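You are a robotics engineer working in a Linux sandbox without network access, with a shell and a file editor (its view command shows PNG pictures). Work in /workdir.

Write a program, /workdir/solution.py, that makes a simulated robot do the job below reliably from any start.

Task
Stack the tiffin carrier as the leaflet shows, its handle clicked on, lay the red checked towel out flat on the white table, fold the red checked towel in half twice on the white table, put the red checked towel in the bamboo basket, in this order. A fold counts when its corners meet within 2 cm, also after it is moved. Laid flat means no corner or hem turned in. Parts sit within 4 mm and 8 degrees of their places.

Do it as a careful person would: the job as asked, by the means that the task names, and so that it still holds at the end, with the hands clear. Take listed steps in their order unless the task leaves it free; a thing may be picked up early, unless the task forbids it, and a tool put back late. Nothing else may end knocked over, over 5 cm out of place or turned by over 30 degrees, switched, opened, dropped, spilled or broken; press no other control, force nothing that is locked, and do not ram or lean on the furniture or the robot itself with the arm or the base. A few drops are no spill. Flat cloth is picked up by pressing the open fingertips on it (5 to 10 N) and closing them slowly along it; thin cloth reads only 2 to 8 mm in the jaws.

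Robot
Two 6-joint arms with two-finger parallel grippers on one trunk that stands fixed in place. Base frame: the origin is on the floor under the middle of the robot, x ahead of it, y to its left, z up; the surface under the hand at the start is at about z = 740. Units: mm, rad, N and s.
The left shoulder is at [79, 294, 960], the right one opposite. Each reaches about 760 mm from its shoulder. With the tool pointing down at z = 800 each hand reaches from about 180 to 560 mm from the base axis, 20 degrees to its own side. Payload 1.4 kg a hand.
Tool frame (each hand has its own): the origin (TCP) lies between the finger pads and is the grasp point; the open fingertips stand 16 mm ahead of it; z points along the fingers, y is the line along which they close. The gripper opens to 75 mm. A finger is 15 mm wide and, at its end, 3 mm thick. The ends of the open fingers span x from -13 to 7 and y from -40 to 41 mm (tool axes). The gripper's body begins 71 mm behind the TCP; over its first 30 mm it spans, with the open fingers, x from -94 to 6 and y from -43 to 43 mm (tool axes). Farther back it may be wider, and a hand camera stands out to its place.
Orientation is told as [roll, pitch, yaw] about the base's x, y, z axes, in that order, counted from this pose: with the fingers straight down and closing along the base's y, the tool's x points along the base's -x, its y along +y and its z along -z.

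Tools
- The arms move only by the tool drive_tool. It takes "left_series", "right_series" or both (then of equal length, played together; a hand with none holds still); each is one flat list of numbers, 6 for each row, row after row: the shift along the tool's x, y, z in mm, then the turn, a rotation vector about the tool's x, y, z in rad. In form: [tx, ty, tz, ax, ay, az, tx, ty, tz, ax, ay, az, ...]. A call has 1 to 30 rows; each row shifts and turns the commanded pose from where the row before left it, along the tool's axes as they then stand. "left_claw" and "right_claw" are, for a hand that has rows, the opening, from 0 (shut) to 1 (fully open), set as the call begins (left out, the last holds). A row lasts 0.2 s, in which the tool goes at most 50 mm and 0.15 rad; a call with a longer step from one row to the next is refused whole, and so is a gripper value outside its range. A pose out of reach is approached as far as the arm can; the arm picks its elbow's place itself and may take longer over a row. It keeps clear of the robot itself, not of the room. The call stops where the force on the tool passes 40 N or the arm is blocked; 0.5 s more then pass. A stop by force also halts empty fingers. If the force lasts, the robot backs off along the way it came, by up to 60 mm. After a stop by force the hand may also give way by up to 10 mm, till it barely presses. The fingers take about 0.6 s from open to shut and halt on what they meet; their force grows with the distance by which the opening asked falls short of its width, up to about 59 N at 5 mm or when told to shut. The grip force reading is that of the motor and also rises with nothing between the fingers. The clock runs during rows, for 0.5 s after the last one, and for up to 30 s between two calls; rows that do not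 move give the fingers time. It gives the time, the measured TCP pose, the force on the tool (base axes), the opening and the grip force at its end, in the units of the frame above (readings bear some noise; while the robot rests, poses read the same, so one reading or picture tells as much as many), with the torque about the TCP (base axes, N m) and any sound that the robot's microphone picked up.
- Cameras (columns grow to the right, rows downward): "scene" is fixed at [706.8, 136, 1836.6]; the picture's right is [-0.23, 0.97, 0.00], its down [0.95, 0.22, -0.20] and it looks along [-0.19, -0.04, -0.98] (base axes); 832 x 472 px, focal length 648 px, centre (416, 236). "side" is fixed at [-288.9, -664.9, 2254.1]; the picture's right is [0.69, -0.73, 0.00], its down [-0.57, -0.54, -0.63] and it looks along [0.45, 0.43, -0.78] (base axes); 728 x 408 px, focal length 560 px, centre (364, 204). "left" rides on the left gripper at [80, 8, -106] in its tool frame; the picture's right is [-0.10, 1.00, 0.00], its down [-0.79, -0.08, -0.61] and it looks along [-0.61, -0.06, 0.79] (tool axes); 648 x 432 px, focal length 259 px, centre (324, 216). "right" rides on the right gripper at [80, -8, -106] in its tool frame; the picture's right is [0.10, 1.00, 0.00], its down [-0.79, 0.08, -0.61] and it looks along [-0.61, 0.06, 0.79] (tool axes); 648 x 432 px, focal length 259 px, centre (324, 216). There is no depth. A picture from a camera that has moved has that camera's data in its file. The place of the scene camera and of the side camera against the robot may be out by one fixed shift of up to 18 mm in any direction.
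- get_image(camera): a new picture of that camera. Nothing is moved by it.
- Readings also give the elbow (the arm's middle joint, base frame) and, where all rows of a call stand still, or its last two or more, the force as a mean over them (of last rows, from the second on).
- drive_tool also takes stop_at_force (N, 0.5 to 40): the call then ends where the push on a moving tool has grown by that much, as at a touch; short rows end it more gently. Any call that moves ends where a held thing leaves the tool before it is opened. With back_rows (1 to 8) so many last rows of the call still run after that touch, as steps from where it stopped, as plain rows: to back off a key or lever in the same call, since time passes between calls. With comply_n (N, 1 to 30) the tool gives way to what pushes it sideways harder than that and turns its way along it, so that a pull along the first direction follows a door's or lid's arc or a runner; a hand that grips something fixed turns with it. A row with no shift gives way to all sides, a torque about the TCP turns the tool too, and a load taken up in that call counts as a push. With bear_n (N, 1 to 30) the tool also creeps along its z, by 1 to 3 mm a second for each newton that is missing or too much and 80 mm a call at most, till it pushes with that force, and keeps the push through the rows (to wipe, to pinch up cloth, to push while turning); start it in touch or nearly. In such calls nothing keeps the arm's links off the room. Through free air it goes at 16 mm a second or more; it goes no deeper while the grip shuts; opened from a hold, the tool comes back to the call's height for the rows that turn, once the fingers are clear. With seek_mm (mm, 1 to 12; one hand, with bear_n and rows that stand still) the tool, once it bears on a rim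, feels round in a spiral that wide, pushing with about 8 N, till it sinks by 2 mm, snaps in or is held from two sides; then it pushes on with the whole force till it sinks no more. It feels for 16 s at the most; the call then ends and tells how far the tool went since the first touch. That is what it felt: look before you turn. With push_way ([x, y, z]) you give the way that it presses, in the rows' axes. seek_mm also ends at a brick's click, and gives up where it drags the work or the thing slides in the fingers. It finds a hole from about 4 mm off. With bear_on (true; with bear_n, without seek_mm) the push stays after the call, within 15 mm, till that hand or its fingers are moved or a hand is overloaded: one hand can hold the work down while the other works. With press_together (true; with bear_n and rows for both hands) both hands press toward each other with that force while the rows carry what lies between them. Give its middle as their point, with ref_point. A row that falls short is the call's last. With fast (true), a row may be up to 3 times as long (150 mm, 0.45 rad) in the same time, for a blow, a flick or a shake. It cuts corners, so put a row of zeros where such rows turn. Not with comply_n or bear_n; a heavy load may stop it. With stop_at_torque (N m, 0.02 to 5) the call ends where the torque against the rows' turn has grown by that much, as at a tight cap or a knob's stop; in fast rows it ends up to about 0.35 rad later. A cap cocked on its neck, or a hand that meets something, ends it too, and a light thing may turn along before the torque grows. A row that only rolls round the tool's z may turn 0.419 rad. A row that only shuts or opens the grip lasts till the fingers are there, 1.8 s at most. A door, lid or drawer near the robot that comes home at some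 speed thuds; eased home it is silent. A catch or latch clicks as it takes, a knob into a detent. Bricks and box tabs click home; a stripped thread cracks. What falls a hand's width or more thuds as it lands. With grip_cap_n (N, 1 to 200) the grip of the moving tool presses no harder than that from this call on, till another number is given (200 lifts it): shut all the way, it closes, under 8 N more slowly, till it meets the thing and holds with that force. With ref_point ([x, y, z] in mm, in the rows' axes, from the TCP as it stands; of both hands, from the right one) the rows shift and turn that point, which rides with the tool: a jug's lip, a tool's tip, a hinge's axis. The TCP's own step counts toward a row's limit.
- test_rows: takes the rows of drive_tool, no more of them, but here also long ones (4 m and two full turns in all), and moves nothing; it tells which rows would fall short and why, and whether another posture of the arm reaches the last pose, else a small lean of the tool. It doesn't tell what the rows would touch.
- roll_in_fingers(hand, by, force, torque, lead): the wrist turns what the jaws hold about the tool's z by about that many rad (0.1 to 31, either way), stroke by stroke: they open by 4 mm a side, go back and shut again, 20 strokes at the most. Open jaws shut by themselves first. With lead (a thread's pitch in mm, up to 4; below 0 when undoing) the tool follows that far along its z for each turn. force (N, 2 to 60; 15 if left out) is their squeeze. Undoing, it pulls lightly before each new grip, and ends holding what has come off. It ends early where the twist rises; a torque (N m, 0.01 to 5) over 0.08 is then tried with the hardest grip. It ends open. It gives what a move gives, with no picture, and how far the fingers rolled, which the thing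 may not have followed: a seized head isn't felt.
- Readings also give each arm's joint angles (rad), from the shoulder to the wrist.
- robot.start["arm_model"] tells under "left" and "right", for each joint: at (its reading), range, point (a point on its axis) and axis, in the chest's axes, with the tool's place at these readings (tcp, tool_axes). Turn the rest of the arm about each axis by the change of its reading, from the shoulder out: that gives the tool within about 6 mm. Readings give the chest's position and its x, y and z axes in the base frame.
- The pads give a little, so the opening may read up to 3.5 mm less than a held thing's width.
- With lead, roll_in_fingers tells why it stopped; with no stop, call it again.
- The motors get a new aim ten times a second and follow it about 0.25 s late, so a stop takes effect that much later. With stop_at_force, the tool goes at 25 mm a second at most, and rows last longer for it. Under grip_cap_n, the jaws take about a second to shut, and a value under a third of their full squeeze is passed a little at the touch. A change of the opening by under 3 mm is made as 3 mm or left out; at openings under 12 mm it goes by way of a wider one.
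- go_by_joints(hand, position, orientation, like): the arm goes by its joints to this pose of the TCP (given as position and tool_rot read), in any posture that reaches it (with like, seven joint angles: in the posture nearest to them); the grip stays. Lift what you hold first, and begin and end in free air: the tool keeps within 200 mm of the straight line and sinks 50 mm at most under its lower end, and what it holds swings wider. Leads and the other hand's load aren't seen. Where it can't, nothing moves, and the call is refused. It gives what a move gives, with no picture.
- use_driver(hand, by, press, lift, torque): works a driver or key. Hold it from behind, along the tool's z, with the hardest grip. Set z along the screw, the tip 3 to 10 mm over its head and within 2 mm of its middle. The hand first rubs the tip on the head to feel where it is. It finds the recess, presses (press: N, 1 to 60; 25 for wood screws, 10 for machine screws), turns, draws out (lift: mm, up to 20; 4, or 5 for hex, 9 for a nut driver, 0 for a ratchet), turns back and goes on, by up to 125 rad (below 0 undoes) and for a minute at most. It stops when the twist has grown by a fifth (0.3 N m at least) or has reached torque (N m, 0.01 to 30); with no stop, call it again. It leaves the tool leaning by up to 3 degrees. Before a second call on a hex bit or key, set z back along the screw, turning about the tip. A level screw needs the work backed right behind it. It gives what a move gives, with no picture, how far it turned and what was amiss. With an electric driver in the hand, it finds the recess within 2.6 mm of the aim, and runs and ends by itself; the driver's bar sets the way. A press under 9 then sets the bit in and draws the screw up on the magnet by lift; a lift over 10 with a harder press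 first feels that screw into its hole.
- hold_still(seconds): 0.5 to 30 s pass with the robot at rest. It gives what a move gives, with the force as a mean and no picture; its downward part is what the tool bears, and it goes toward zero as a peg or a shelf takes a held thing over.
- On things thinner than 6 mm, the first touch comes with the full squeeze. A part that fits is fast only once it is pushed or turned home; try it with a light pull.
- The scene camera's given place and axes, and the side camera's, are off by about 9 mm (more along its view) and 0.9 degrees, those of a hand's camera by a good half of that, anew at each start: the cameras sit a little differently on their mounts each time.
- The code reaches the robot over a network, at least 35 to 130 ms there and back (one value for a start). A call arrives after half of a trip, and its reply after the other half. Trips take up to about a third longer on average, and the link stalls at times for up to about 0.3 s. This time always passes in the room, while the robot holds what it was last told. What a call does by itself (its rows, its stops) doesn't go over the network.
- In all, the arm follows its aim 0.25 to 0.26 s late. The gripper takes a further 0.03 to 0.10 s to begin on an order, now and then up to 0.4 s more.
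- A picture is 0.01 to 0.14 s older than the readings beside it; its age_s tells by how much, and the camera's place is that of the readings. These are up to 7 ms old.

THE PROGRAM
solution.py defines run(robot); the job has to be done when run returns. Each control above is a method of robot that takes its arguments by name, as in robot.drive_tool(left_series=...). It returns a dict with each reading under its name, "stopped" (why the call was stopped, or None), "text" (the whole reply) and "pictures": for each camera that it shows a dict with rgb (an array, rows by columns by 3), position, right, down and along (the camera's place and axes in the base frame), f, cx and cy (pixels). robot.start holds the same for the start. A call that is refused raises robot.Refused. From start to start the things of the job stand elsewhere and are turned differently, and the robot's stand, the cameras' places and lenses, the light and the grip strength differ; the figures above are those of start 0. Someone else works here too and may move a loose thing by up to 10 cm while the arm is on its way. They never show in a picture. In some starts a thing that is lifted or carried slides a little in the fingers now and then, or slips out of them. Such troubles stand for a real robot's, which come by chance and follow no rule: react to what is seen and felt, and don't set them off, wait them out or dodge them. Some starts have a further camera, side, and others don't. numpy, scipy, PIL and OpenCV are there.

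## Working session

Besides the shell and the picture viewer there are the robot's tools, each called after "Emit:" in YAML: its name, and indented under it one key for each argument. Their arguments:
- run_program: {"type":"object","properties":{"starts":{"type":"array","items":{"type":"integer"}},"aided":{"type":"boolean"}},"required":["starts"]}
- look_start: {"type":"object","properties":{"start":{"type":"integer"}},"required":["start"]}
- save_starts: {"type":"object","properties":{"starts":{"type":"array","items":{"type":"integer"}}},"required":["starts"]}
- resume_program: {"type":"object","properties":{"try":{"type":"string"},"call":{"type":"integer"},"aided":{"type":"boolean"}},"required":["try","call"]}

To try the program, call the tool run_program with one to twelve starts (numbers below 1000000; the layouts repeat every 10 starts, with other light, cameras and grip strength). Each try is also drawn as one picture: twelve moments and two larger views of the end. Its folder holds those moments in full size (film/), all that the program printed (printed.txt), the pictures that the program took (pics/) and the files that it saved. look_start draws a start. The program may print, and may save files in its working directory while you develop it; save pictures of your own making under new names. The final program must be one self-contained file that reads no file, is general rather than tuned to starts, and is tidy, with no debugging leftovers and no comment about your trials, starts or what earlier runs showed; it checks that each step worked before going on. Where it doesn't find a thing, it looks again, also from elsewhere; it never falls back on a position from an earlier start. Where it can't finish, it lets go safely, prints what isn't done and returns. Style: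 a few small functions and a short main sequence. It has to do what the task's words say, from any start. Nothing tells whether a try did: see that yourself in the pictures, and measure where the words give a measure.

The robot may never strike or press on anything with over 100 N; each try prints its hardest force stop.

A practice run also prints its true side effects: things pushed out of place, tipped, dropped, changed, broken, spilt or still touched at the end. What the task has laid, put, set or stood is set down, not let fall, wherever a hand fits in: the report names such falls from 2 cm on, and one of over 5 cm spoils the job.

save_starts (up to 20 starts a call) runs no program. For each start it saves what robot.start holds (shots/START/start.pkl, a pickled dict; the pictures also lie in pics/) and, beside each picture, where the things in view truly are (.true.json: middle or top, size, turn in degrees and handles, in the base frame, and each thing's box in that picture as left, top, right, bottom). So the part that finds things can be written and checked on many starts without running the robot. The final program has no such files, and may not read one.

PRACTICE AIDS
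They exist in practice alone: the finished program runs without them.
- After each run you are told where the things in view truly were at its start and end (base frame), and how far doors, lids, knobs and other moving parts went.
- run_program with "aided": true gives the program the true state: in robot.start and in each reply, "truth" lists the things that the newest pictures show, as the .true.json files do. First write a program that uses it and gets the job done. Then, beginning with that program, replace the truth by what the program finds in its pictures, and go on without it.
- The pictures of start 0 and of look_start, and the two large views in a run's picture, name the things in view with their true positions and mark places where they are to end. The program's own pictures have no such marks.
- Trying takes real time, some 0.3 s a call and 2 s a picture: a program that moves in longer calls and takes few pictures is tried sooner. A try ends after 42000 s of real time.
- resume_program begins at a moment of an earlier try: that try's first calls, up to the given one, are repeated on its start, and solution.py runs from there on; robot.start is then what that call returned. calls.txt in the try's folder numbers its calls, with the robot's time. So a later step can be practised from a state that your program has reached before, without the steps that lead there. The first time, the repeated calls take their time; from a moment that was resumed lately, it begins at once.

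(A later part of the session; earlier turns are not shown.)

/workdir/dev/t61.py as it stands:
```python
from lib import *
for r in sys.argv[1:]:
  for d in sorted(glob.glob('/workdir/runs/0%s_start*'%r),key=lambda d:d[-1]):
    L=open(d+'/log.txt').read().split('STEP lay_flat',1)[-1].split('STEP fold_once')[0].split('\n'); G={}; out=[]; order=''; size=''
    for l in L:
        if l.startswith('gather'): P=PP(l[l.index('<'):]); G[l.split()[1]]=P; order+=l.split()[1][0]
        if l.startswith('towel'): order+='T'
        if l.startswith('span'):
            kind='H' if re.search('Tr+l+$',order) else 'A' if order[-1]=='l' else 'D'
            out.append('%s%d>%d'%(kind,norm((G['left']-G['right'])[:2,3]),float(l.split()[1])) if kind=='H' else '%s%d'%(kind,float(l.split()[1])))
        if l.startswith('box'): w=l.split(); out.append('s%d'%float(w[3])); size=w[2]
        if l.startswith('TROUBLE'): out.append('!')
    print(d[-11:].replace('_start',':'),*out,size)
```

```bash
cd /workdir; cat src/70_cloth.py; cat src/40_arm.py
```

```text
# ---------------------------------------------------------------- seeing the towel

CELL = 1.5      # the size of a cell in maps of the table

# A place on the towel's outline, the inward normals of the one or two hems there, and how surely it is a flat corner.
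Spot = collections.namedtuple("Spot", "place normals quality")

# A rectangle with its axes (ahead, to the left), how far the outline strays from it, and the outline's
# corners: near left, near right, far left, far right.
Box = collections.namedtuple("Box", "middle axes sizes stray corners")


def heading(angle):
    return np.array([np.cos(angle), np.sin(angle)])


def left_of(vector):
    return vector @ np.array([[0, 1], [-1, 0]])


def redness(view):
    """How red each pixel is; wood and bamboo do not count."""
    red, green, blue = np.moveaxis(np.log(cv2.GaussianBlur(view.rgb, (0, 0), 0.9) + 0.05), -1, 0)
    return red - green - 1.5 * np.maximum(green - blue - 0.1, 0)


def table_map(views, layer, points):
    """A layer of several pictures laid out over the table, each cell from the nearest camera that sees it."""
    weights = np.array([view.sees(points) / norm(points - view.eye, axis=-1) for view in views])
    values = np.array([view.sample(layer(view), points) for view in views])
    seen = weights.max(0) > 0
    return np.take_along_axis(values, weights.argmax(0)[None], 0)[0] * seen, seen


class Outline:
    """The towel's outline on the table as some views show it; its points run anticlockwise, 2 mm apart."""

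    def __init__(self, views, edge, height=2.0):
        self.origin = np.array([180.0, np.clip(views[0].eye[1], -100, 300) - 500])
        cells = grid(np.arange(0, 620, CELL), np.arange(0, 1000, CELL), TABLE + height) + np.r_[self.origin, 0]
        red, seen = table_map(views, redness, cells)
        self.red = cv2.morphologyEx(np.maximum(red, 0), cv2.MORPH_TOPHAT, disk(35))
        over_floor = apply(inv(edge), cells)[..., 0] < 3
        _, labels = cv2.connectedComponents((self.red > np.where(over_floor, 0.11, 0.05)).astype(np.uint8))
        mask = np.isin(labels, labels[cv2.erode(self.red, disk(5)) > 0.14]).astype(np.uint8)
        contours = cv2.findContours(cv2.morphologyEx(mask, cv2.MORPH_CLOSE, disk(31)), cv2.RETR_EXTERNAL, cv2.CHAIN_APPROX_NONE)[0]
        if max(map(cv2.contourArea, contours), default=0) < 1000:
            raise Trouble("the towel is not in sight")
        points = gaussian_filter1d(max(contours, key=cv2.contourArea)[:, 0, ::-1] * CELL + self.origin, 1, axis=0, mode="wrap")
        lengths = np.cumsum(norm(points - np.roll(points, 1, 0), axis=1))
        self.points = points[np.searchsorted(lengths, np.arange(0, lengths[-1], 2))]
        self.cut_off = self.at(cv2.erode(seen.astype(np.float32), disk(25)), self.points) < 0.5

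    def at(self, layer, places):
        return map_coordinates(layer, np.moveaxis((places - self.origin) / CELL, -1, 0), order=1)

    def stretch(self, first, last):
        return self.points[np.arange(first, last) % len(self.points)]

    def corner(self, index):
        """The corner that the outline makes at a point. A true one is square, has a red hem on both legs, and checks in line with them."""
        legs = self.stretch(index - 22, index - 2), self.stretch(index + 3, index + 23)
        normals = np.array([left_of(unit(leg[10:].mean(0) - leg[:10].mean(0))) for leg in legs])
        inward = bearing(normals.sum(0))
        square = np.array([heading(inward - np.pi / 4), heading(inward + np.pi / 4)])
        if abs(normals[0] @ normals[1]) > 0.4:
            return Spot(self.points[index], square, 0.0)
        place = np.linalg.solve(normals, [leg.mean(0) @ normal + 1 for leg, normal in zip(legs, normals)])
        hem = min(np.percentile(np.max([self.at(self.red, leg + d * normal) for d in (0, 1.5, 3)], 0), 15) for leg, normal in zip(legs, normals))
        checks = np.sqrt(self.at(self.red, place + grid(np.arange(4, 46, 2), np.arange(4, 46, 2), 0)[..., :2] @ inv(normals).T) + 0.1)
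        stray = checks - checks.mean(0) - checks.mean(1)[:, None] + checks.mean()
        return Spot(place, square, min(hem / 0.05, 1) * max(1 - 2 * stray.var() / checks.var(), 0.05))

    def corners(self):
        """All sharp places of the outline, the best first."""
        before, after = (unit(np.roll(self.points, by, 0) - self.points) for by in (18, -18))
        sharpness = np.where((left_of(after) * before).sum(1) > 0, (before * after).sum(1), -1)
        peaks = (sharpness == maximum_filter1d(sharpness, 31, mode="wrap")) & (sharpness > -0.6) & ~self.cut_off
        return sorted(map(self.corner, np.flatnonzero(peaks)), key=lambda spot: -spot.quality)

    def index(self, place):
        return norm(self.points - place, axis=1).argmin()

    def box(self):
        """The rectangle that the outline runs along."""
        ways = bearing((np.roll(self.points, -8, 0) - np.roll(self.points, 8, 0)).T)
        yaw = np.angle(np.exp(4j * ways).sum()) / 4
        axes = np.array([heading(yaw), left_of(heading(yaw))])
        local, sides = self.points @ axes.T, np.round((ways - yaw) / (np.pi / 2)) % 4
        low, high = np.array([[np.median(local[sides == side, axis]) for axis, side in enumerate(pair)] for pair in ((3, 0), (1, 2))])
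        middle, sizes = (low + high) / 2, high - low
        corners = [self.corner((local @ way).argmax()) for way in ((-1, 1), (-1, -1), (1, 1), (1, -1))]
        return Box(middle @ axes, axes, sizes, abs((abs(local - middle) - sizes / 2).max(1)).max(), corners)


def look_at(scene, arm, place, distance=340):
    """A view from above that has a place in the middle of what the fingers leave free."""
    sight = shift(-arm.mount[:3, 3] - distance * np.array([-0.27, 0, 0.96]))
    poses = [arm.leaning(np.r_[place, TABLE], lean) @ sight for lean in np.arange(-0.25, 0.9, 0.05)]
    travel(arm, next(filter(arm.comfortable, poses), poses[-1]), scene.around(arm), claw=0)
    return arm.look()


def see_towel(scene, arm, place, looks=6, distance=340, height=2.0):
    """Look down at a place, and then wherever the towel goes on beyond what has been seen."""
    views = []
    for _ in range(looks):
        views.append(look_at(scene, arm, place, distance))
        outline = Outline(views, scene.edge, height)
        unseen = outline.points[outline.cut_off]
        if not len(unseen):
            break
        place = unseen[norm(unseen - unseen.mean(0), axis=1).argmin()]
    note('towel' if distance > 300 else 'close', ','.join(str(view.n) for view in views), *[(spot.place, spot.quality) for spot in outline.corners()])
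    return outline


# ---------------------------------------------------------------- handling cloth

PINCH = 46.0        # how far apart the fingertips are put on the cloth


def fingertips(arm):
    return apply(arm.pose, TIP)[:2]


def touching(place, height, yaw, lean, roll=0.0):
    """The pose with the fingertips at a height over the table, closing across the direction `yaw`."""
    return standing(place, yaw, TABLE + height) @ turn("x", roll) @ turn("y", -lean) @ DOWN @ shift(-TIP)


def pinching(scene, arm, spot, ridge=None, width=PINCH):
    """The best pose with both open fingertips on the cloth at a spot, or None. The camera looks along the ridge that they will raise."""
    away = bearing(spot.place - arm.base[:2])
    obstacles = scene.around(arm) if scene.rig.other(arm) in scene.holding else scene.obstacles()
    wanted = wrapped(bearing(left_of(spot.normals.sum(0))) + arm.side, np.pi) - arm.side if ridge is None else bearing(ridge)
    options = itertools.product(np.arange(-2.4, 2.41, 0.1), np.arange(0, 0.81, 0.08))
    for off, lean in sorted(options, key=lambda option: abs(option[0]) + option[1] / 3):
        across = left_of(heading(wanted + off))
        place = spot.place + ((width - 6) / 4 + width / 2 * np.maximum(abs(spot.normals @ across), 0.3)) @ spot.normals
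        pose = touching(place, 3, wanted + off, lean)
        if (abs(wanted + off - away) < 2 and scene.depth(place) > width / 2 * abs(across[0]) + 4
                and arm.comfortable(pose) and arm.clearance(pose, obstacles) > 12):
            return pose
    return None


def look_closer(scene, arm, spot):
    """The spot as the hand's own camera sees it from nearby."""
    outline = see_towel(scene, arm, spot.place + 15 * spot.normals.sum(0), looks=1, distance=240)
    for corner in outline.corners():
        if len(spot.normals) == 2 and corner.quality > 0.3 and norm(corner.place - spot.place) < 40:
            return corner
    place = outline.points[outline.index(spot.place - 20 * spot.normals.sum(0) * (len(spot.normals) - 1))]
    if norm(place - spot.place) > 45:
        raise Trouble("the towel is not where it was")
    return Spot(place, spot.normals, 0.0)


def straddle(scene, arm, pose, width):
    """Come down to a pose with the fingers open, to take hold of the cloth between them."""
    travel(arm, arm.eased(raised(pose, 47)), scene.around(arm), claw=width)
    arm.move(raised(pose, 11), pace=20, within=4)
    arm.move(pose, pace=5, within=2)
    scene.holding.append(arm)


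def gather(scene, arm, pose, width, force=7.5, thickness=0.0):
    """Press the open fingertips on the cloth just under a pose and close them along it.

    If they catch less than `thickness`, they stroke the cloth flat again and close from farther apart.
    """
    straddle(scene, arm, pose, width)
    step = arm.winding(arm.angles, force / 4)
    arm.rig.play({arm: [step] * 4})
    arm.look()  # DEBUG
    arm.grip(0, 3 if thickness else 1)
    if arm.opening < thickness:
        note('walk', arm.opening, arm.look().n)
        arm.grip(width + 10, 1)
        arm.look()  # DEBUG
        arm.grip(0, 1)
    arm.rig.play({arm: [-step] * 4})
    note('gather', arm.name, pose, width, arm.opening, arm.look().n)


def pinch(scene, arm, spot, ridge=None):
    """Take hold of the towel at a spot of its outline."""
    for width in PINCH + np.array([0, 5, 11, 18]):
        spot = look_closer(scene, arm, spot)
        pose = pinching(scene, arm, spot, ridge, width)
        if pose is None:
            raise Trouble(f"the towel is out of the {arm.name} hand's reach")
        gather(scene, arm, pose, width)
        if arm.opening > 0.6:
            return
        let_lie(scene, [arm])
    raise Trouble("the fingers do not catch the towel")


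def carrying(arm, place, height, yaw=0.0):
    """A pose with the fingertips at a height over a place."""
    return arm.easy(np.r_[place, TABLE + height], np.clip(yaw - bearing(place - arm.base[:2]), -1.8, 1.8)) @ shift(-TIP)


def dangling(scene, arm, lean, place, height, yaw):
    """A station at which a held ridge stays level: the hand leans as it did when it gripped, and only rolls about the ridge."""
    for roll in sorted(np.arange(-0.9, 0.91, 0.06), key=abs):
        pose = touching(place, height, yaw, lean, roll)
        if arm.comfortable(pose) and arm.clearance(pose, scene.obstacles()) > 12:
            return {arm: pose}
    raise Trouble(f"a place is out of the {arm.name} hand's reach")


def lifted(scene, height):
    return {arm: carrying(arm, fingertips(arm), height, arm.angles[[0, 5]].sum()) for arm in scene.holding}


def span(scene):
    return norm(np.subtract(*map(fingertips, scene.rig.arms)))


def abreast(scene, apart, yaw, depth, height, slant=0.0):
    """Both hands side by side at a depth on the table; the left one stays back by the part `slant` of that depth."""
    back = slant * max(depth, 0)
    across = np.sqrt(apart ** 2 - back ** 2)
    aside = min(across / 2, 140)
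    places = scene.spot(depth - back, aside), scene.spot(depth, aside - across)
    return {arm: carrying(arm, place, height, -arm.side * (yaw if apart > 246 else 0.5)) for arm, place in zip(scene.rig.arms, places)}


def carry(scene, stations, pace=25.0, still=0):
    """Lead the hands that hold the towel, in step, through stations that each give a pose for every hand."""
    paths = {arm: [arm.pose] for arm in stations[0]}
    for station in stations:
        count = max(len(arm.line(paths[arm][-1], pose, pace)) for arm, pose in station.items())
        for arm, pose in station.items():
            paths[arm] += map(arm.eased, arm.line(paths[arm][-1], pose, pace, count))
    for arm, path in paths.items():
        if not is_free(arm, path[1:], scene.obstacles(), 2):
            raise Trouble(f"the {arm.name} hand finds no free way")
    scene.rig.drive({arm: path[1:] for arm, path in paths.items()}, still=still)
    if any(arm.opening < 0.4 for arm in scene.holding):
        raise Trouble("the towel has slipped out")
    if any(norm((arm.pose - path[-1])[:3, 3]) > 45 for arm, path in paths.items()):
        raise Trouble("a hand has not got to its place")


def lay_over_edge(scene, station, hang, depth, height):
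    """Lower the hanging towel before the table's near edge and draw it onto the table; the edge combs it straight.

    `station` gives the hands' poses for a depth on the table and a height.
    """
    before = scene.overhang()
    carry(scene, [station(before, hang)], still=4)
    way = (before, hang / 2), (0.2 * depth, 0.3 * hang), (depth - 55, height + 14), (depth, height)
    carry(scene, [station(*place) for place in way], pace=12 + hang / 40)


def let_lie(scene, arms):
    """Open the hands and lift them well clear of the cloth."""
    scene.rig.drive({arm: [] for arm in arms}, 20, 1)
    scene.holding = [arm for arm in scene.holding if arm not in arms]
    paths = {arm: [arm.pose] for arm in arms}
    for arm, path in paths.items():
        for _ in range(2):
            path += arm.line(path[-1], arm.eased(raised(path[-1], 55 * (path[-1][2, 3] < TABLE + 150))), count=3)
    scene.rig.drive({arm: path[1:] for arm, path in paths.items()})


def drag(scene, starts, ends):
    """Press the shut fingers of both hands on the cloth and slide it along the table."""
    def station(places, height):
        return {arm: carrying(arm, place, height, -1.3 * arm.side) for arm, place in zip(scene.rig.arms, places)}

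    for arm in scene.rig.arms:
        travel(arm, station(starts, 50)[arm], scene.around(arm), claw=0)
        arm.move(station(starts, 8)[arm], pace=15, within=3)
    carry(scene, [station(starts, -7), station(ends, -7)], pace=10)
    carry(scene, [station(ends, 60)], pace=15)


def iron(scene, arm, corner):
    """Flatten a corner's tip if it stands up: the shut fingers pass outward just over the cloth, and press on the tip."""
    def at(inside, height):
        return carrying(arm, corner.place + inside * corner.normals.sum(0), height, -1.3 * arm.side)

    travel(arm, at(36, 45), scene.around(arm), claw=0)
    for inside, height in ((26, 9), (15, 7), (4, 6)):
        arm.move(at(inside, height), pace=12, within=2)
        arm.look()  # DEBUG
    arm.move(at(4, -8), pace=7)
    arm.look()  # DEBUG
    arm.move(at(0, 60), pace=20)


# ---------------------------------------------------------------- moving

class Arm(Linkage):
    """One arm of the robot. All poses given to it and told by it are true ones."""

    def __init__(self, rig, name):
        super().__init__(name)
        self.rig = rig
        self.play = np.zeros(6)
        self.angles = self.joints(self.read_pose())
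        self.mount[:3, 3] = apply(inv(self.read_pose()), rig.readings["pictures"][name]["position"])
        self.boxes = np.array([[[-40, -34, -62], [10, 34, -28]],                                    # roots of the fingers
                               [[-94, -48, -130], [10, 48, -62]],                                   # gripper body
                               [[-110, -65, -280], [20, 65, -130]],                                 # wrist
                               [[0, -14, -150], [80, 14, -105]],                                    # camera stalk
                               [[66, 8 * self.side - 17, -132], [104, 8 * self.side + 17, -92]]])   # camera

    def reading(self, what):
        return self.rig.readings[f"{self.name}_{what}"]

    def read_pose(self):
        roll, pitch, yaw = self.reading("tool_rot")
        return shift(self.reading("position")) @ turn("z", yaw) @ turn("y", pitch) @ turn("x", roll) @ DOWN

    def follow(self):
        angles = self.joints(self.read_pose())
        self.play = np.clip(self.play - (angles - self.angles), -PLAY, PLAY)
        self.angles = angles

    @property
    def pose(self):
        return self.true_pose(self.angles + self.play, self.weight_torques(self.angles + self.faults[:6]), self.faults)

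    @property
    def opening(self):
        return self.reading("opening")

    def line(self, start, end, pace=40.0, count=0):
        """Poses along the straight way; a wide turn goes round the side that the wrist allows."""
        yaw = (self.joints(end) - self.joints(start))[[0, 5]].sum()
        yaw += wrapped(bearing((end @ inv(start))[:2, :2].ravel() @ [[1, 0], [0, -1], [0, 1], [1, 0]]) - yaw)
        rest = step_between(start, turn("z", -yaw) @ end)[3:]
        way = end[:3, 3] - start[:3, 3]
        count = max(count, 1 + int(norm(way) / pace), 1 + int((abs(yaw) + norm(rest)) / 0.135))
        poses = []
        for part in np.arange(1, count + 1) / count:
            pose = turn("z", yaw * part) @ start @ step_pose(np.r_[0, 0, 0, rest * part])
            pose[:3, 3] = start[:3, 3] + way * part
            poses.append(pose)
        return poses

    def sweep(self, start, end, pace=45.0):
        """Poses along the way on which all joints turn evenly."""
        error = self.shoulder_error(self.faults)
        first, last = (self.joints(inv(error) @ pose) for pose in (start, end))
        poses = [error @ self.links(q)[-1] for q in np.linspace(first, last, 9)]
        steps = np.array([step_between(a, b) for a, b in zip(poses, poses[1:])])
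        count = 1 + int(8 * max(norm(steps[:, :3], axis=1).max() / pace, norm(steps[:, 3:], axis=1).max() / 0.135))
        return [error @ self.links(q)[-1] for q in np.linspace(first, last, count + 1)[1:]]

    def through(self, poses, pace=40.0):
        return [pose for start, end in zip(poses, poses[1:]) for pose in self.line(start, end, pace)]

    def rows(self, path):
        poses = [self.read_pose()] + [self.links(self.motor_angles(pose) - self.play)[-1] for pose in path]
        return [step_between(start, end) for start, end in zip(poses, poses[1:])]

    def clearance(self, pose, obstacles):
        """The gap between forearm and hand, fingertips aside, and the obstacles or the table."""
        middles, halves = self.boxes.mean(1), np.diff(self.boxes, axis=1)[:, 0] / 2
        gaps = np.maximum(abs(apply(inv(pose), obstacles)[:, None] - middles) - halves, 0)
        lowest = apply(pose, middles)[:, 2] - halves @ abs(pose[2, :3])
        forearm = np.linspace(*self.links(self.joints(pose))[2:4, :3, 3], 7)
        return min(norm(gaps, axis=-1).min(), cdist(forearm, obstacles).min() - 35, lowest.min() - TABLE + 12)

    def run(self, path, claw=None, still=0, **options):
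        return self.rig.drive({self: path}, claw, still, **options)

    def move(self, pose, pace=40.0, within=None, **options):
        """Go straight to a pose; with `within`, correct the soft joints' error down to that many mm."""
        self.run(self.line(self.pose, pose, pace), **options)
        if within:
            self.settle(pose, within)

    def settle(self, pose, within):
        for attempt in range(8):
            error = step_between(self.pose, pose)
            if norm(error[:3]) < within and norm(error[3:]) * 100 < within:
                return
            if attempt > 4 and norm(error[:3]) > 8:
                raise Trouble(f"the {self.name} hand is blocked")
            self.run(self.line(self.pose, self.pose @ step_pose(error * (0.9 if attempt < 2 else 0.6))))

    def grip(self, opening, still=3, **options):
        return self.run([], opening, still, **options)

    def press(self, force, still=12):
        """Push straight down with this force."""
        self.run([], still=still, bear_n=force, push_way=(-self.pose[2, :3]).tolist())

    def look(self):
        picture = self.rig.robot.get_image(camera=self.name)["pictures"][self.name]
        return View(self, picture, self.opening, self.play)


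class Rig:
    """The robot with its two arms."""

    def __init__(self, robot):
        self.robot, self.readings, self.heard = robot, robot.start, ""
        self.left, self.right = self.arms = Arm(self, "left"), Arm(self, "right")

    def other(self, arm):
        return self.arms[arm is self.left]

    def drive(self, paths, claw=None, still=0, **options):
        """Follow paths of equal length, one for each arm named; True at a touch. `claw` is an opening in mm."""
        if any(arm.leeway(pose) < -0.03 for arm, path in paths.items() for pose in path):
            raise Trouble("a move is out of reach")
        return self.play({arm: arm.rows(path) for arm, path in paths.items()}, claw, still, **options)

    def play(self, steps, claw=None, still=0, **options):
        rows = {arm: steps[arm] + [np.zeros(6)] * still for arm in steps}
        for first in range(0, max(map(len, rows.values())), 30):
            for arm in rows:
                options[f"{arm.name}_series"] = np.ravel(rows[arm][first:first + 30]).tolist()
                if claw is not None:
                    options[f"{arm.name}_claw"] = claw / 75
            self.readings = self.robot.drive_tool(**options)
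            self.heard += str(self.readings.get("heard", ""))
            for arm in self.arms:
                arm.follow()
            if self.readings["stopped"] and "stop_at_force" in options:
                return True
            if self.readings["stopped"]:
                raise Trouble(self.readings["stopped"])
        return False


def is_free(arm, path, obstacles, gap=8.0):
    return all(arm.leeway(pose) > 0.02 and arm.clearance(pose, obstacles) > gap for pose in path)


def route(arm, start, end, obstacles, load=()):
    """A way on which the hand, its fingertips and the points of its load pass above the obstacles."""
    points = np.vstack([TIP + [0, -25, 0], TIP, TIP + [0, 25, 0], *load])

    def passes(pose):
        offsets = apply(pose, points)[:, None] - obstacles
        return not ((norm(offsets[..., :2], axis=-1) < 22) & (offsets[..., 2] < 6)).any()

    def lifted(pose, height, inward):
        if height <= pose[2, 3] and not inward:
            return pose
        return arm.eased(shift(unit((arm.base - pose[:3, 3])[:2]) * inward, max(0, height - pose[2, 3])) @ pose)

    gap = min(10, arm.clearance(start, obstacles) - 1, arm.clearance(end, obstacles) - 1)
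    detours = sorted(itertools.product((0, 110, 170, 215, 250, 275), (0, 40, 90, 150), (0, 40, 90, 150)), key=sum)
    for connect, (height, first, second) in itertools.product((arm.line, arm.sweep), detours):
        up, down = lifted(start, TABLE + height, first), lifted(end, TABLE + height, second)
        if is_free(arm, (up, down), obstacles, gap):
            fine, path = (arm.line(start, up, pace) * (up is not start) + connect(up, down, pace)
                          + arm.line(down, end, pace) * (down is not end) for pace in (15, 30 if len(load) else 45))
            if is_free(arm, fine, obstacles, gap) and all(map(passes, fine[1:-2])):
                return path
    return None


def travel(arm, pose, obstacles, claw=None, within=None):
    path = route(arm, arm.pose, pose, obstacles, apply(inv(arm.hold), arm.held.body) if arm.held else ())
    if path is None:
        raise Trouble(f"the {arm.name} hand finds no free way")
    arm.run(path, claw)
    if within:
        arm.settle(pose, within)


def rise(arm, height):
    """Go straight up to a height over the table, or as far as the arm reaches."""
    poses = (arm.eased(raised(arm.pose, lift)) for lift in np.arange(20, TABLE + height + 20 - arm.pose[2, 3], 20))
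    arm.run(arm.through([arm.pose, *itertools.takewhile(lambda pose: arm.leeway(pose) > 0.03, poses)]))
```

```bash
cd /workdir; cat dev/debug.py; cat dev/resume.py; cat dev/x25.py
```

```text
# ==== development only ====
import pickle as _pk, time as _time, traceback as _tb, os as _os, re as _re
np.set_printoptions(precision=1, suppress=True, linewidth=200)
def _fmt(x):
    if isinstance(x, np.ndarray) and x.shape == (4, 4):
        R = x[:3, :3] if x[2, 2] > 0 else x[:3, :3] @ DOWN[:3, :3]
        return '<%.1f %.1f %.1f | y%.1f p%.1f r%.1f>' % (*x[:3, 3], *Rotation.from_matrix(R).as_euler('ZYX', degrees=True))
    if isinstance(x, (float, np.floating)): return '%.2f' % x
    if isinstance(x, np.ndarray): return str(np.round(x, 1).tolist()).replace(' ', '')
    if isinstance(x, (list, tuple)): return '(' + ' '.join(map(_fmt, x)) + ')'
    return str(x)
def note(*a):
    with open('log.txt', 'a') as f: print(*map(_fmt, a), file=f)
class _Spy:
    def __init__(s, robot):
        s.r = robot; s.start = robot.start; s.Refused = robot.Refused; s.n = 0; s.seen = {}; s.truth = {}; s.tell(robot.start)
    def tell(s, r):
        for t in r.get('truth', []):
            s.truth[t['name']] = t
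            if not _re.search('tier|tiffin|towel|basket', t['name']): continue
            d = (t.get('centre'), t.get('yaw'), t.get('tilt')) if 'own_corners' not in t else (np.array(t['own_corners']).astype(int).tolist(), t['lies_open'], t['top_z'])
            if d[0] and s.seen.get(t['name']) != d: s.seen[t['name']] = d; note('      TRUE', t['name'], str(d).replace('.0', '').replace(' ', ''))
    def get_image(s, **k):
        r = s.r.get_image(**k); s.n += 1; s.last = r; s.tell(r); return r
    def drive_tool(s, **k):
        r = s.r.drive_tool(**k); s.n += 1
        for h in ('left', 'right'):
            if h + '_series' in k:
                _rig.readings = r; a = getattr(_rig, h); a.follow()
                note('   .', s.n, h[0], 't%.0f' % r['clock'], 'n%d' % (len(k[h + '_series']) // 6), a.pose @ shift(TIP), 'F', np.array(r[h + '_contact_force']), 'op', r[h + '_opening'], *[f'{a}={b}' for a, b in k.items() if 'series' not in a and 'claw' not in a])
        extra = {a: b for a, b in r.items() if b and not _re.match(r'(left|right)_|chest|clock|text|pictures|truth|stops so far|.*joints allow', a)}
        if extra: note('   !!', s.n, str(extra)[:330])
        s.tell(r); return r
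    def __getattr__(s, a):
        s.n += 1; return getattr(s.r, a)
_init = Rig.__init__
def _init2(self, robot):
    global _rig
    _rig = self; _init(self, robot)
Rig.__init__ = _init2
_look = Arm.look
def _look2(self):
    v = _look(self); r = self.rig.robot; v.n = r.n; _os.makedirs('v', exist_ok=True)
    P = dict(r.last['pictures'][self.name]); P['rgb'] = cv2.imencode('.png', P['rgb'])[1]
    _pk.dump((self.name, P, self.opening, self.play, self.faults, dict(r.truth, mount=self.mount)), open('v/%03d.pkl' % r.n, 'wb')); note('   look', r.n, self.name); return v
Arm.look = _look2
_cal = calibrate
def calibrate(arms, *a):
    t = _time.time(); _cal(arms, *a)
    for arm in arms: note('   cal', arm.name, np.degrees(arm.faults[:6]), arm.faults[10:13], arm.faults[16:19], '%.1fs' % (_time.time() - t), ''.join(str(len(d)) for v, d in a[0] if v.arm is arm))
_run = run
def run(robot):
    t = _time.time()
    try: _run(_Spy(robot))
    except Exception: note(_tb.format_exc()); print(_tb.format_exc()[-200:])
    note('real', _time.time() - t)
def keep_state(scene):
    r = scene.rig.robot; note('STATE', r.n)
    _pk.dump(dict(faults=[a.faults for a in scene.rig.arms], mounts=[a.mount for a in scene.rig.arms], frame=scene.frame, edge=scene.edge, n=r.n, truth=r.truth, pos=scene.rig.readings['left_position'], rpos=scene.rig.readings['right_position'], box=None if scene.towel is None else (*scene.towel[:4], [tuple(s) for s in scene.towel.corners])), open('state%d.pkl' % r.n, 'wb'))
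def resumed(robot):
    import glob, pickle
    import os; S = [pickle.load(open(f, 'rb')) for f in glob.glob('/workdir/runs/*_%s/state*.pkl' % os.getcwd().split('_')[-1])]
    S = min(S, key=lambda s: norm(np.subtract(s['pos'], robot.start['left_position'])) + norm(np.subtract(s.get('rpos', robot.start['right_position']), robot.start['right_position'])) + 0.01 * ('rpos' not in s))
    robot.start['pictures'] = {h: dict(position=[0, 0, 0]) for h in ('left', 'right')}
    scene = Scene(Rig(robot))
    for arm, f, m in zip(scene.rig.arms, S['faults'], S['mounts']): arm.faults, arm.mount = f, m
    scene.frame, scene.edge = S['frame'], S['edge']
    scene.mounted, scene.loose = scene.loose, []
    for part in scene.mounted: part.pose = raised(scene.frame, part.seat)
    robot.truth = {**S['truth'], **robot.truth}; robot.n = globals().get('CALL', S['n'])
    if S.get('box'): scene.towel = Box(*S['box'][:4], [Spot(*s) for s in S['box'][4]])
    scene.gauge = scene.frame[:2, 3] - S['truth']['tiffin frame']['centre'][:2] if S['truth'] else 0
    note('resumed', S['n'], scene.frame, scene.edge, scene.gauge)
    return scene
def snap(scene, cams=('scene',)):
    r = scene.rig.robot
    for c in cams:
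        p = r.get_image(camera=c)['pictures'][c]['rgb']; cv2.imwrite('s%03d_%s.png' % (r.n, c), np.asarray(p)[..., ::-1]); note('snap', r.n)
def true_corners(scene):
    return np.array(scene.rig.robot.truth['red checked towel']['own_corners'])[:, :2] + scene.gauge
def tip(pose): return apply(pose, TIP)
def run(robot):
    scene = resumed(robot)
    if scene.towel.sizes[0] > 250:
        note('flat', lies_flat(scene))
        persist(scene, [fold_once], lambda scene: None, tries=1)
    persist(scene, [fold_again, put_in_basket], lambda scene: None, tries=1)
```

```bash
cd /workdir/dev; python3 t61.py 041 042 064 2>&1 | cut -c1-200 | head -50; cat dry.py | head -70; cat ../src/60_tiffin.py | sed -n 1,110p
```

```text
# kinematic dry run of the towel steps over all layouts
import lib
from lib import *
import traceback
class Bot:
    class Refused(Exception): pass
    def __init__(s): s.start=pickle.load(open('/workdir/shots/0/start.pkl','rb')); s.R=dict(s.start); s.t=0
    def drive_tool(s,**k):
        s.R=R=dict(s.R); R['stopped']=None; n=0
        for h in ('left','right'):
            if h+'_series' not in k: continue
            r,p,y=R[h+'_tool_rot']; P=shift(R[h+'_position'])@turn('z',y)@turn('y',p)@turn('x',r)@DOWN
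            for row in np.reshape(k[h+'_series'],(-1,6)):
                assert norm(row[:3])<=50 and norm(row[3:])<=.15,row
                P=P@step_pose(row)
            n=len(k[h+'_series'])//6
            R[h+'_position']=P[:3,3]; R[h+'_tool_rot']=Rotation.from_matrix((P@DOWN)[:3,:3]).as_euler('xyz')
            if h+'_claw' in k: R[h+'_opening']=max(3,k[h+'_claw']*75)
        s.t+=.6+.2*n
        return R
for f in sys.argv[1:]: exec(open(f).read(),lib.__dict__)
class V: n=0
Arm.look=lambda s:V
lib.look_closer=lambda sc,a,s:(look_at(sc,a,s.place,240),s)[1]
lib.keep_state=lambda s:0
def cf(scene,arm,place,sizes,height):
    look_at(scene,arm,place); scene.towel=Box(place,np.eye(2),np.array(sizes),0,[])
lib.check_fold=cf
lib.TAKE=(40,8)
lib.see_towel=lambda sc,a,p,**k:(look_at(sc,a,p,k["distance"]),O(sc.towel))[1]
def make(s):
    d=rundir(11,s); T=getview(d,looks(d)[10]).truth; scene=Scene(Rig(Bot()))
    scene.frame=standing(T['tiffin frame']['centre'],np.radians(T['tiffin frame']['yaw'])); scene.edge=standing((T['white table']['top'][0]-T['white table']['size'][1]/2,0))
    scene.mounted,scene.loose=scene.loose,[]
    for part in scene.mounted: part.pose=raised(scene.frame,part.seat)
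    B=standing(T['bamboo basket']['centre'],wrapped(np.radians(T['bamboo basket']['yaw']),np.pi/2)); lib.basket_in=lambda *v:B
    for a in scene.rig.arms: park(a)
    return scene,T
def spot(p,mid):
    a=bearing(mid-p); return Spot(p,np.array([heading(a-np.pi/4),heading(a+np.pi/4)]),.8)
def flat(scene):
    m=scene.spot(195,0); return Box(m,np.eye(2),np.array([334.,334]),0,[spot(m+167*np.array(w),m) for w in ((-1,1),(-1,-1),(1,1),(1,-1))])
def s_trail(scene):
    L,R=scene.rig.arms
    pinch(scene,R,spot(np.array([450.,-330]),np.array([480.,-280]))); trail(scene,R); look_at(scene,L,scene.spot(140,20)); A=spot(scene.spot(140,40),scene.spot(140,-100)); assert can_take(scene,L,A,fingertips(R),False),'A'; pinch(scene,L,A)
    carry(scene,[lifted(scene,100),abreast(scene,340,.9,150,350)])
    for sp in (430,215,260,290,350): lay_over_edge(scene,functools.partial(abreast,scene,sp,.9,slant=np.interp(sp,(320,360),(0,.22))),min(345,690-sp),335,10)
    let_lie(scene,[R]); look_at(scene,R,scene.spot(100,-70))
    for aside,d in ((-50,60),(-120,130)):
        D=spot(scene.spot(d,aside),scene.spot(300,aside)); assert can_take(scene,R,D,fingertips(L)),'D'
    pinch(scene,R,D,fingertips(L)-D.place); carry(scene,[lifted(scene,100),abreast(scene,290,1.1,150,350)]); lay_over_edge(scene,functools.partial(abreast,scene,290,1.3),345,335,10)
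    carry(scene,[abreast(scene,290,1.1,150,350)]); put_towel_down(scene); park(R); scene.holding=[L]; L.grip(0); trail(scene,L); let_lie(scene,[L])
class O:
    def __init__(s,b): s.b=b
    def box(s): return s.b
def s_spread(scene):
    def ft(scene):
        park(scene.rig.left); look_at(scene,scene.rig.right,scene.spot(170,-60)); b=flat(scene); d=np.array([-120.,0]); return O(Box(b.middle+d,b.axes,b.sizes,0,[c._replace(place=c.place+d) for c in b.corners]))
    lib.find_towel=ft; park(scene.rig.left); b=flat(scene); smooth_out(scene,b._replace(corners=[c._replace(quality=0) for c in b.corners]))
def s_f1(scene): lib.find_towel=lambda sc:(park(sc.rig.left),O(flat(sc)))[1]; assert lies_flat(scene); park(scene.rig.left); scene.towel=flat(scene); fold_once(scene)
for s in (20,21,22,13,24,25,16,27,28,29):
    scene,T=make(s); out=[]
    for f in (s_trail,s_spread,s_f1,fold_again,put_in_basket):
        try: f(scene); out.append('%d'%scene.rig.robot.t)
        except Exception as e:
            out.append('%s: %s %s'%(f.__name__,e,[(x.name,x.lineno) for x in traceback.extract_tb(e.__traceback__)][1:]))
            scene.holding=[]
            for a in scene.rig.arms: park(a)
    print(s,scene.edge[0,3],scene.frame[:2,3],*out)
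# ---------------------------------------------------------------- what stands where

class Scene:
    """What is known of the things on the table."""

    def __init__(self, rig):
        self.rig = rig
        self.sightings, self.fingertips = [], []
        self.loose = [Tier(name, FRAME_FLOOR + level * TIER_PITCH) for level, name in enumerate(TIERS)]
        self.loose += [Lid("lid", FRAME_FLOOR + 3 * TIER_PITCH), Handle("handle", ROD_HEIGHT + 8.5)]
        self.mounted, self.frame, self.edge = [], None, None
        self.towel, self.holding = None, []         # the towel's box as last seen, and the arms that hold it
        self.done = set()

    @property
    def stacked(self):
        return min(len(self.mounted), len(TIERS))

    def obstacles(self, without=None):
        points = [apply(part.pose, part.body) for part in self.loose + self.mounted if part is not without and part.pose is not None]
        points.append(apply(self.frame, [(x, 0, z) for x in (-ROD_OFFSET, ROD_OFFSET) for z in np.linspace(0, ROD_HEIGHT, 13)]))
        return np.vstack(points)

    def around(self, arm):
        """The obstacles for an arm, with the other hand among them."""
        other = self.rig.other(arm)
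        hand = [point for box in other.boxes for point in itertools.product(*np.linspace(*box, 3).T)]
        return np.vstack([self.obstacles(), apply(other.pose, hand + [TIP])])

    def spot(self, depth, aside):
        """A place in the free part of the table, from the near edge and from the middle of that part."""
        return apply(self.edge, [depth, np.clip(self.frame[1, 3] - 335, -140, -30) + aside, 0])[:2]

    def overhang(self):
        """The depth, before the table's edge, at which a hand lets the towel hang free."""
        return max(-60, 186 - self.edge[0, 3])

    def depth(self, place):
        return apply(inv(self.edge), np.r_[place, TABLE])[0]

    def rims(self, view):
        """The rims of the loose tiers in a view, as the calibration takes them."""
        view.tiers = find_tiers(view)
        return [((part.name, self.round), TABLE + RIM_HEIGHT, view.tiers[part.name]) for part in self.loose if part.name in view.tiers]

    @property
    def round(self):
        return len(self.fingertips)

    def free_places(self, part):
        places = apply(self.edge, grid(np.arange(100, 221, 30), np.arange(-60, 141, 40), 0).reshape(-1, 3))[:, :2]
        room = norm(places[:, None] - self.obstacles(part)[:, :2], axis=-1).min(1)
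        order = (norm(places - [420, 80], axis=1) - 2 * np.minimum(room, 170)).argsort()
        return places[order][room[order] > 80][:3]


# Postures to look from: x, y, lean, spin and roll.
LOOKOUTS = {"right": ((400, -190, 0, 0, 0), (400, -110, 0, 1.0, -0.3), (430, -90, 0, -1.2, 0.3),
                      (300, -130, 0, 0.5, 0.3), (480, -120, 0.35, 0.2, 0)),
            "left": ((360, 300, 0, 0, 0), (420, 330, 0, -1.2, 0.3), (400, 120, 0, -0.6, 0), (500, 130, 0.4, 0, 0),
                     (410, 160, 0, 1.7, -0.35), (300, 130, 0, 0.4, -0.3), (420, 140, 0, 0.4, 0.2))}


def look_around(arm):
    views = []
    for x, y, lean, spin, roll in LOOKOUTS[arm.name]:
        arm.run(arm.sweep(arm.pose, arm.easy((x, y, TABLE + 225 + 35 * arm.side), spin, roll, lean)), claw=75)
        views.append(arm.look())
    return views


def locate_frame(scene, views):
    """Where the frame stands now. Once a tier is in it, it is known by that tier."""
    if not scene.mounted and scene.frame is not None and scene.loose[0].pose is not None and in_frame(scene, scene.loose[0].pose):
        return frame_near(views, 0, scene.loose[0].pose, np.pi / 2)[0]
    frame, score = find_frame(views, scene.stacked, scene.loose, scene.edge)
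    unmoved = scene.mounted and in_frame(scene, frame) and frame_near(views, scene.stacked, scene.frame, 0.02, 0)[1] > 0.8 * score
    return scene.frame if unmoved else frame


def survey(scene):
    """Look over the table from several postures, calibrate both arms by it and find the carrier's parts."""
    left, right = scene.rig.arms
    park(left)
    rise(right, 180)
    from_right = look_around(right)
    park(right)
    from_left = look_around(left)
    scene.fingertips += [(views[-1].bare(), fingertip_pixels(views)) for views in (from_right, from_left)]
    views = from_right + from_left
    for _ in range(2):
        sightings = [(view, scene.rims(view)) for view in views]
        calibrate(scene.rig.arms, scene.sightings + sightings, scene.fingertips[:2])
    scene.sightings += [(view.bare(), rims) for view, rims in sightings]
    for part in scene.loose:
        part.pose = part.find(views)
    scene.edge = find_table_edge(views)
    scene.frame = locate_frame(scene, from_left)
    for part in scene.mounted:
        part.pose = raised(scene.frame, part.seat)
    if scene.mounted and scene.loose and scene.loose[0].pose is not None:
        scene.loose.insert(0, scene.mounted.pop())      # the top part is to be checked again
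    note('survey', scene.frame, *[part.pose for part in scene.loose])


def park(arm):
    rise(arm, 240)
    arm.run(arm.sweep(arm.pose, arm.easy((280, 400 * arm.side, TABLE + 260))))
```

```bash
cd /workdir/dev; cat t61.py; python3 t61.py 41 42 64 2>&1 | cut -c1-200 | head -50
```

```text
from lib import *
for r in sys.argv[1:]:
  for d in sorted(glob.glob('/workdir/runs/0%s_start*'%r),key=lambda d:d[-1]):
    L=open(d+'/log.txt').read().split('STEP lay_flat',1)[-1].split('STEP fold_once')[0].split('\n'); G={}; out=[]; order=''; size=''
    for l in L:
        if l.startswith('gather'): P=PP(l[l.index('<'):]); G[l.split()[1]]=P; order+=l.split()[1][0]
        if l.startswith('towel'): order+='T'
        if l.startswith('span'):
            kind='H' if re.search('Tr+l+$',order) else 'A' if order[-1]=='l' else 'D'
            out.append('%s%d>%d'%(kind,norm((G['left']-G['right'])[:2,3]),float(l.split()[1])) if kind=='H' else '%s%d'%(kind,float(l.split()[1])))
        if l.startswith('box'): w=l.split(); out.append('s%d'%float(w[3])); size=w[2]
        if l.startswith('TROUBLE'): out.append('!')
    print(d[-11:].replace('_start',':'),*out,size)
041:60 A414 D251 A325 H261>260 s14 s7 [334.9,334.1]
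041:50 
041:51 A329 H267>263 s14 s7 [333.8,334.3]
041:72 A406 D258 H267>286 s14 s6 [332.2,333.4]
041:52 A273 H279>288 s6 s7 [333.0,336.3]
041:53 A407 D243 H274>288 s18 s9 [332.9,345.9]
041:74 A321 D384 A282 D322 A391 D245 H280>291 s6 s5 [333.5,332.8]
041:55 ! A308 D255 H275>291 s10 s7 [338.9,331.3]
041:56 A316 D247 H276>290 s5 s5 [337.6,336.1]
041:77 A322 D237 A382 D255 A410 D259 A314 D321 H255>246 s45 A305 A303 ! [289.6,261.0]
041:58 ! ! ! ! ! 
041:59 A355 D260 H258>269 s17 s4 [335.0,333.5]
042:70 A297 A293 D292 H277>296 s8 s5 [334.8,332.1]
042:61 A321 D224 A275 H217>258 s34 H274>289 s9 s15 H287>300 s11 s5 [335.8,335.9]
042:71 A371 D258 A355 D286 A374 D275 A332 D247 H277>297 s13 s19 H288>293 s9 s5 [333.6,338.0]
042:62 A387 D259 H246>229 s30 H282>286 s14 s13 H281>260 s22 H285>294 s11 s7 [333.2,334.2]
042:63 A368 D222 A423 D272 H241>227 s32 s12 H183>210 s28 s16 H281>286 s16 s7 [330.6,343.7]
042:64 A339 A398 D252 H279>289 s8 s8 H289>296 s21 s5 [333.3,333.8]
042:65 A365 D261 H272>290 s21 s6 [338.5,335.4]
042:76 A321 D257 A354 D247 A385 D225 A313 H233>264 s56 A329 A311 [260.6,252.9]
042:66 A350 D243 A395 D254 H275>293 s10 s18 H289>295 s8 s3 [336.6,337.3]
042:67 A337 A295 H253>270 s24 s8 [336.1,333.2]
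042:68 A371 D244 H271>296 s9 ! H280>291 s13 ! H281>289 s10 s6 [331.5,333.3]
042:69 A410 D270 H280>291 s9 s7 [337.0,335.6]
064:80 A312 D356 H281>290 s8 s4 [335.0,336.2]
064:81 A363 D269 H259>248 s23 s12 [334.9,337.3]
064:82 A383 D242 ! ! ! ! 
064:73 A385 D239 A350 H213>210 s169 A359 D247 A326 D241 H230>212 s35 H223>225 s30 H237>214 [297.7,297.2]
064:83 A330 D251 A323 D242 H224>210 s34 A355 D265 A326 H227>267 s22 s15 H249>227 [326.0,307.1]
064:84 ! A445 ! A347 D253 ! ! 
064:75 A321 D263 H277>294 s17 s7 [336.3,333.9]
064:85 ! A361 D262 A332 D238 H231>221 s25 H282>292 s17 H270>282 s9 H275>292 [298.6,332.2]
064:86 A278 D246 H271>300 s57 ! A316 D261 A305 ! ! ! [146.2,311.8]
064:87 A339 D260 A312 H226>220 s45 s5 [338.2,334.8]
064:78 ! ! ! ! ! ! 
064:79 A377 D273 H279>293 s6 s4 [333.4,334.7]
```

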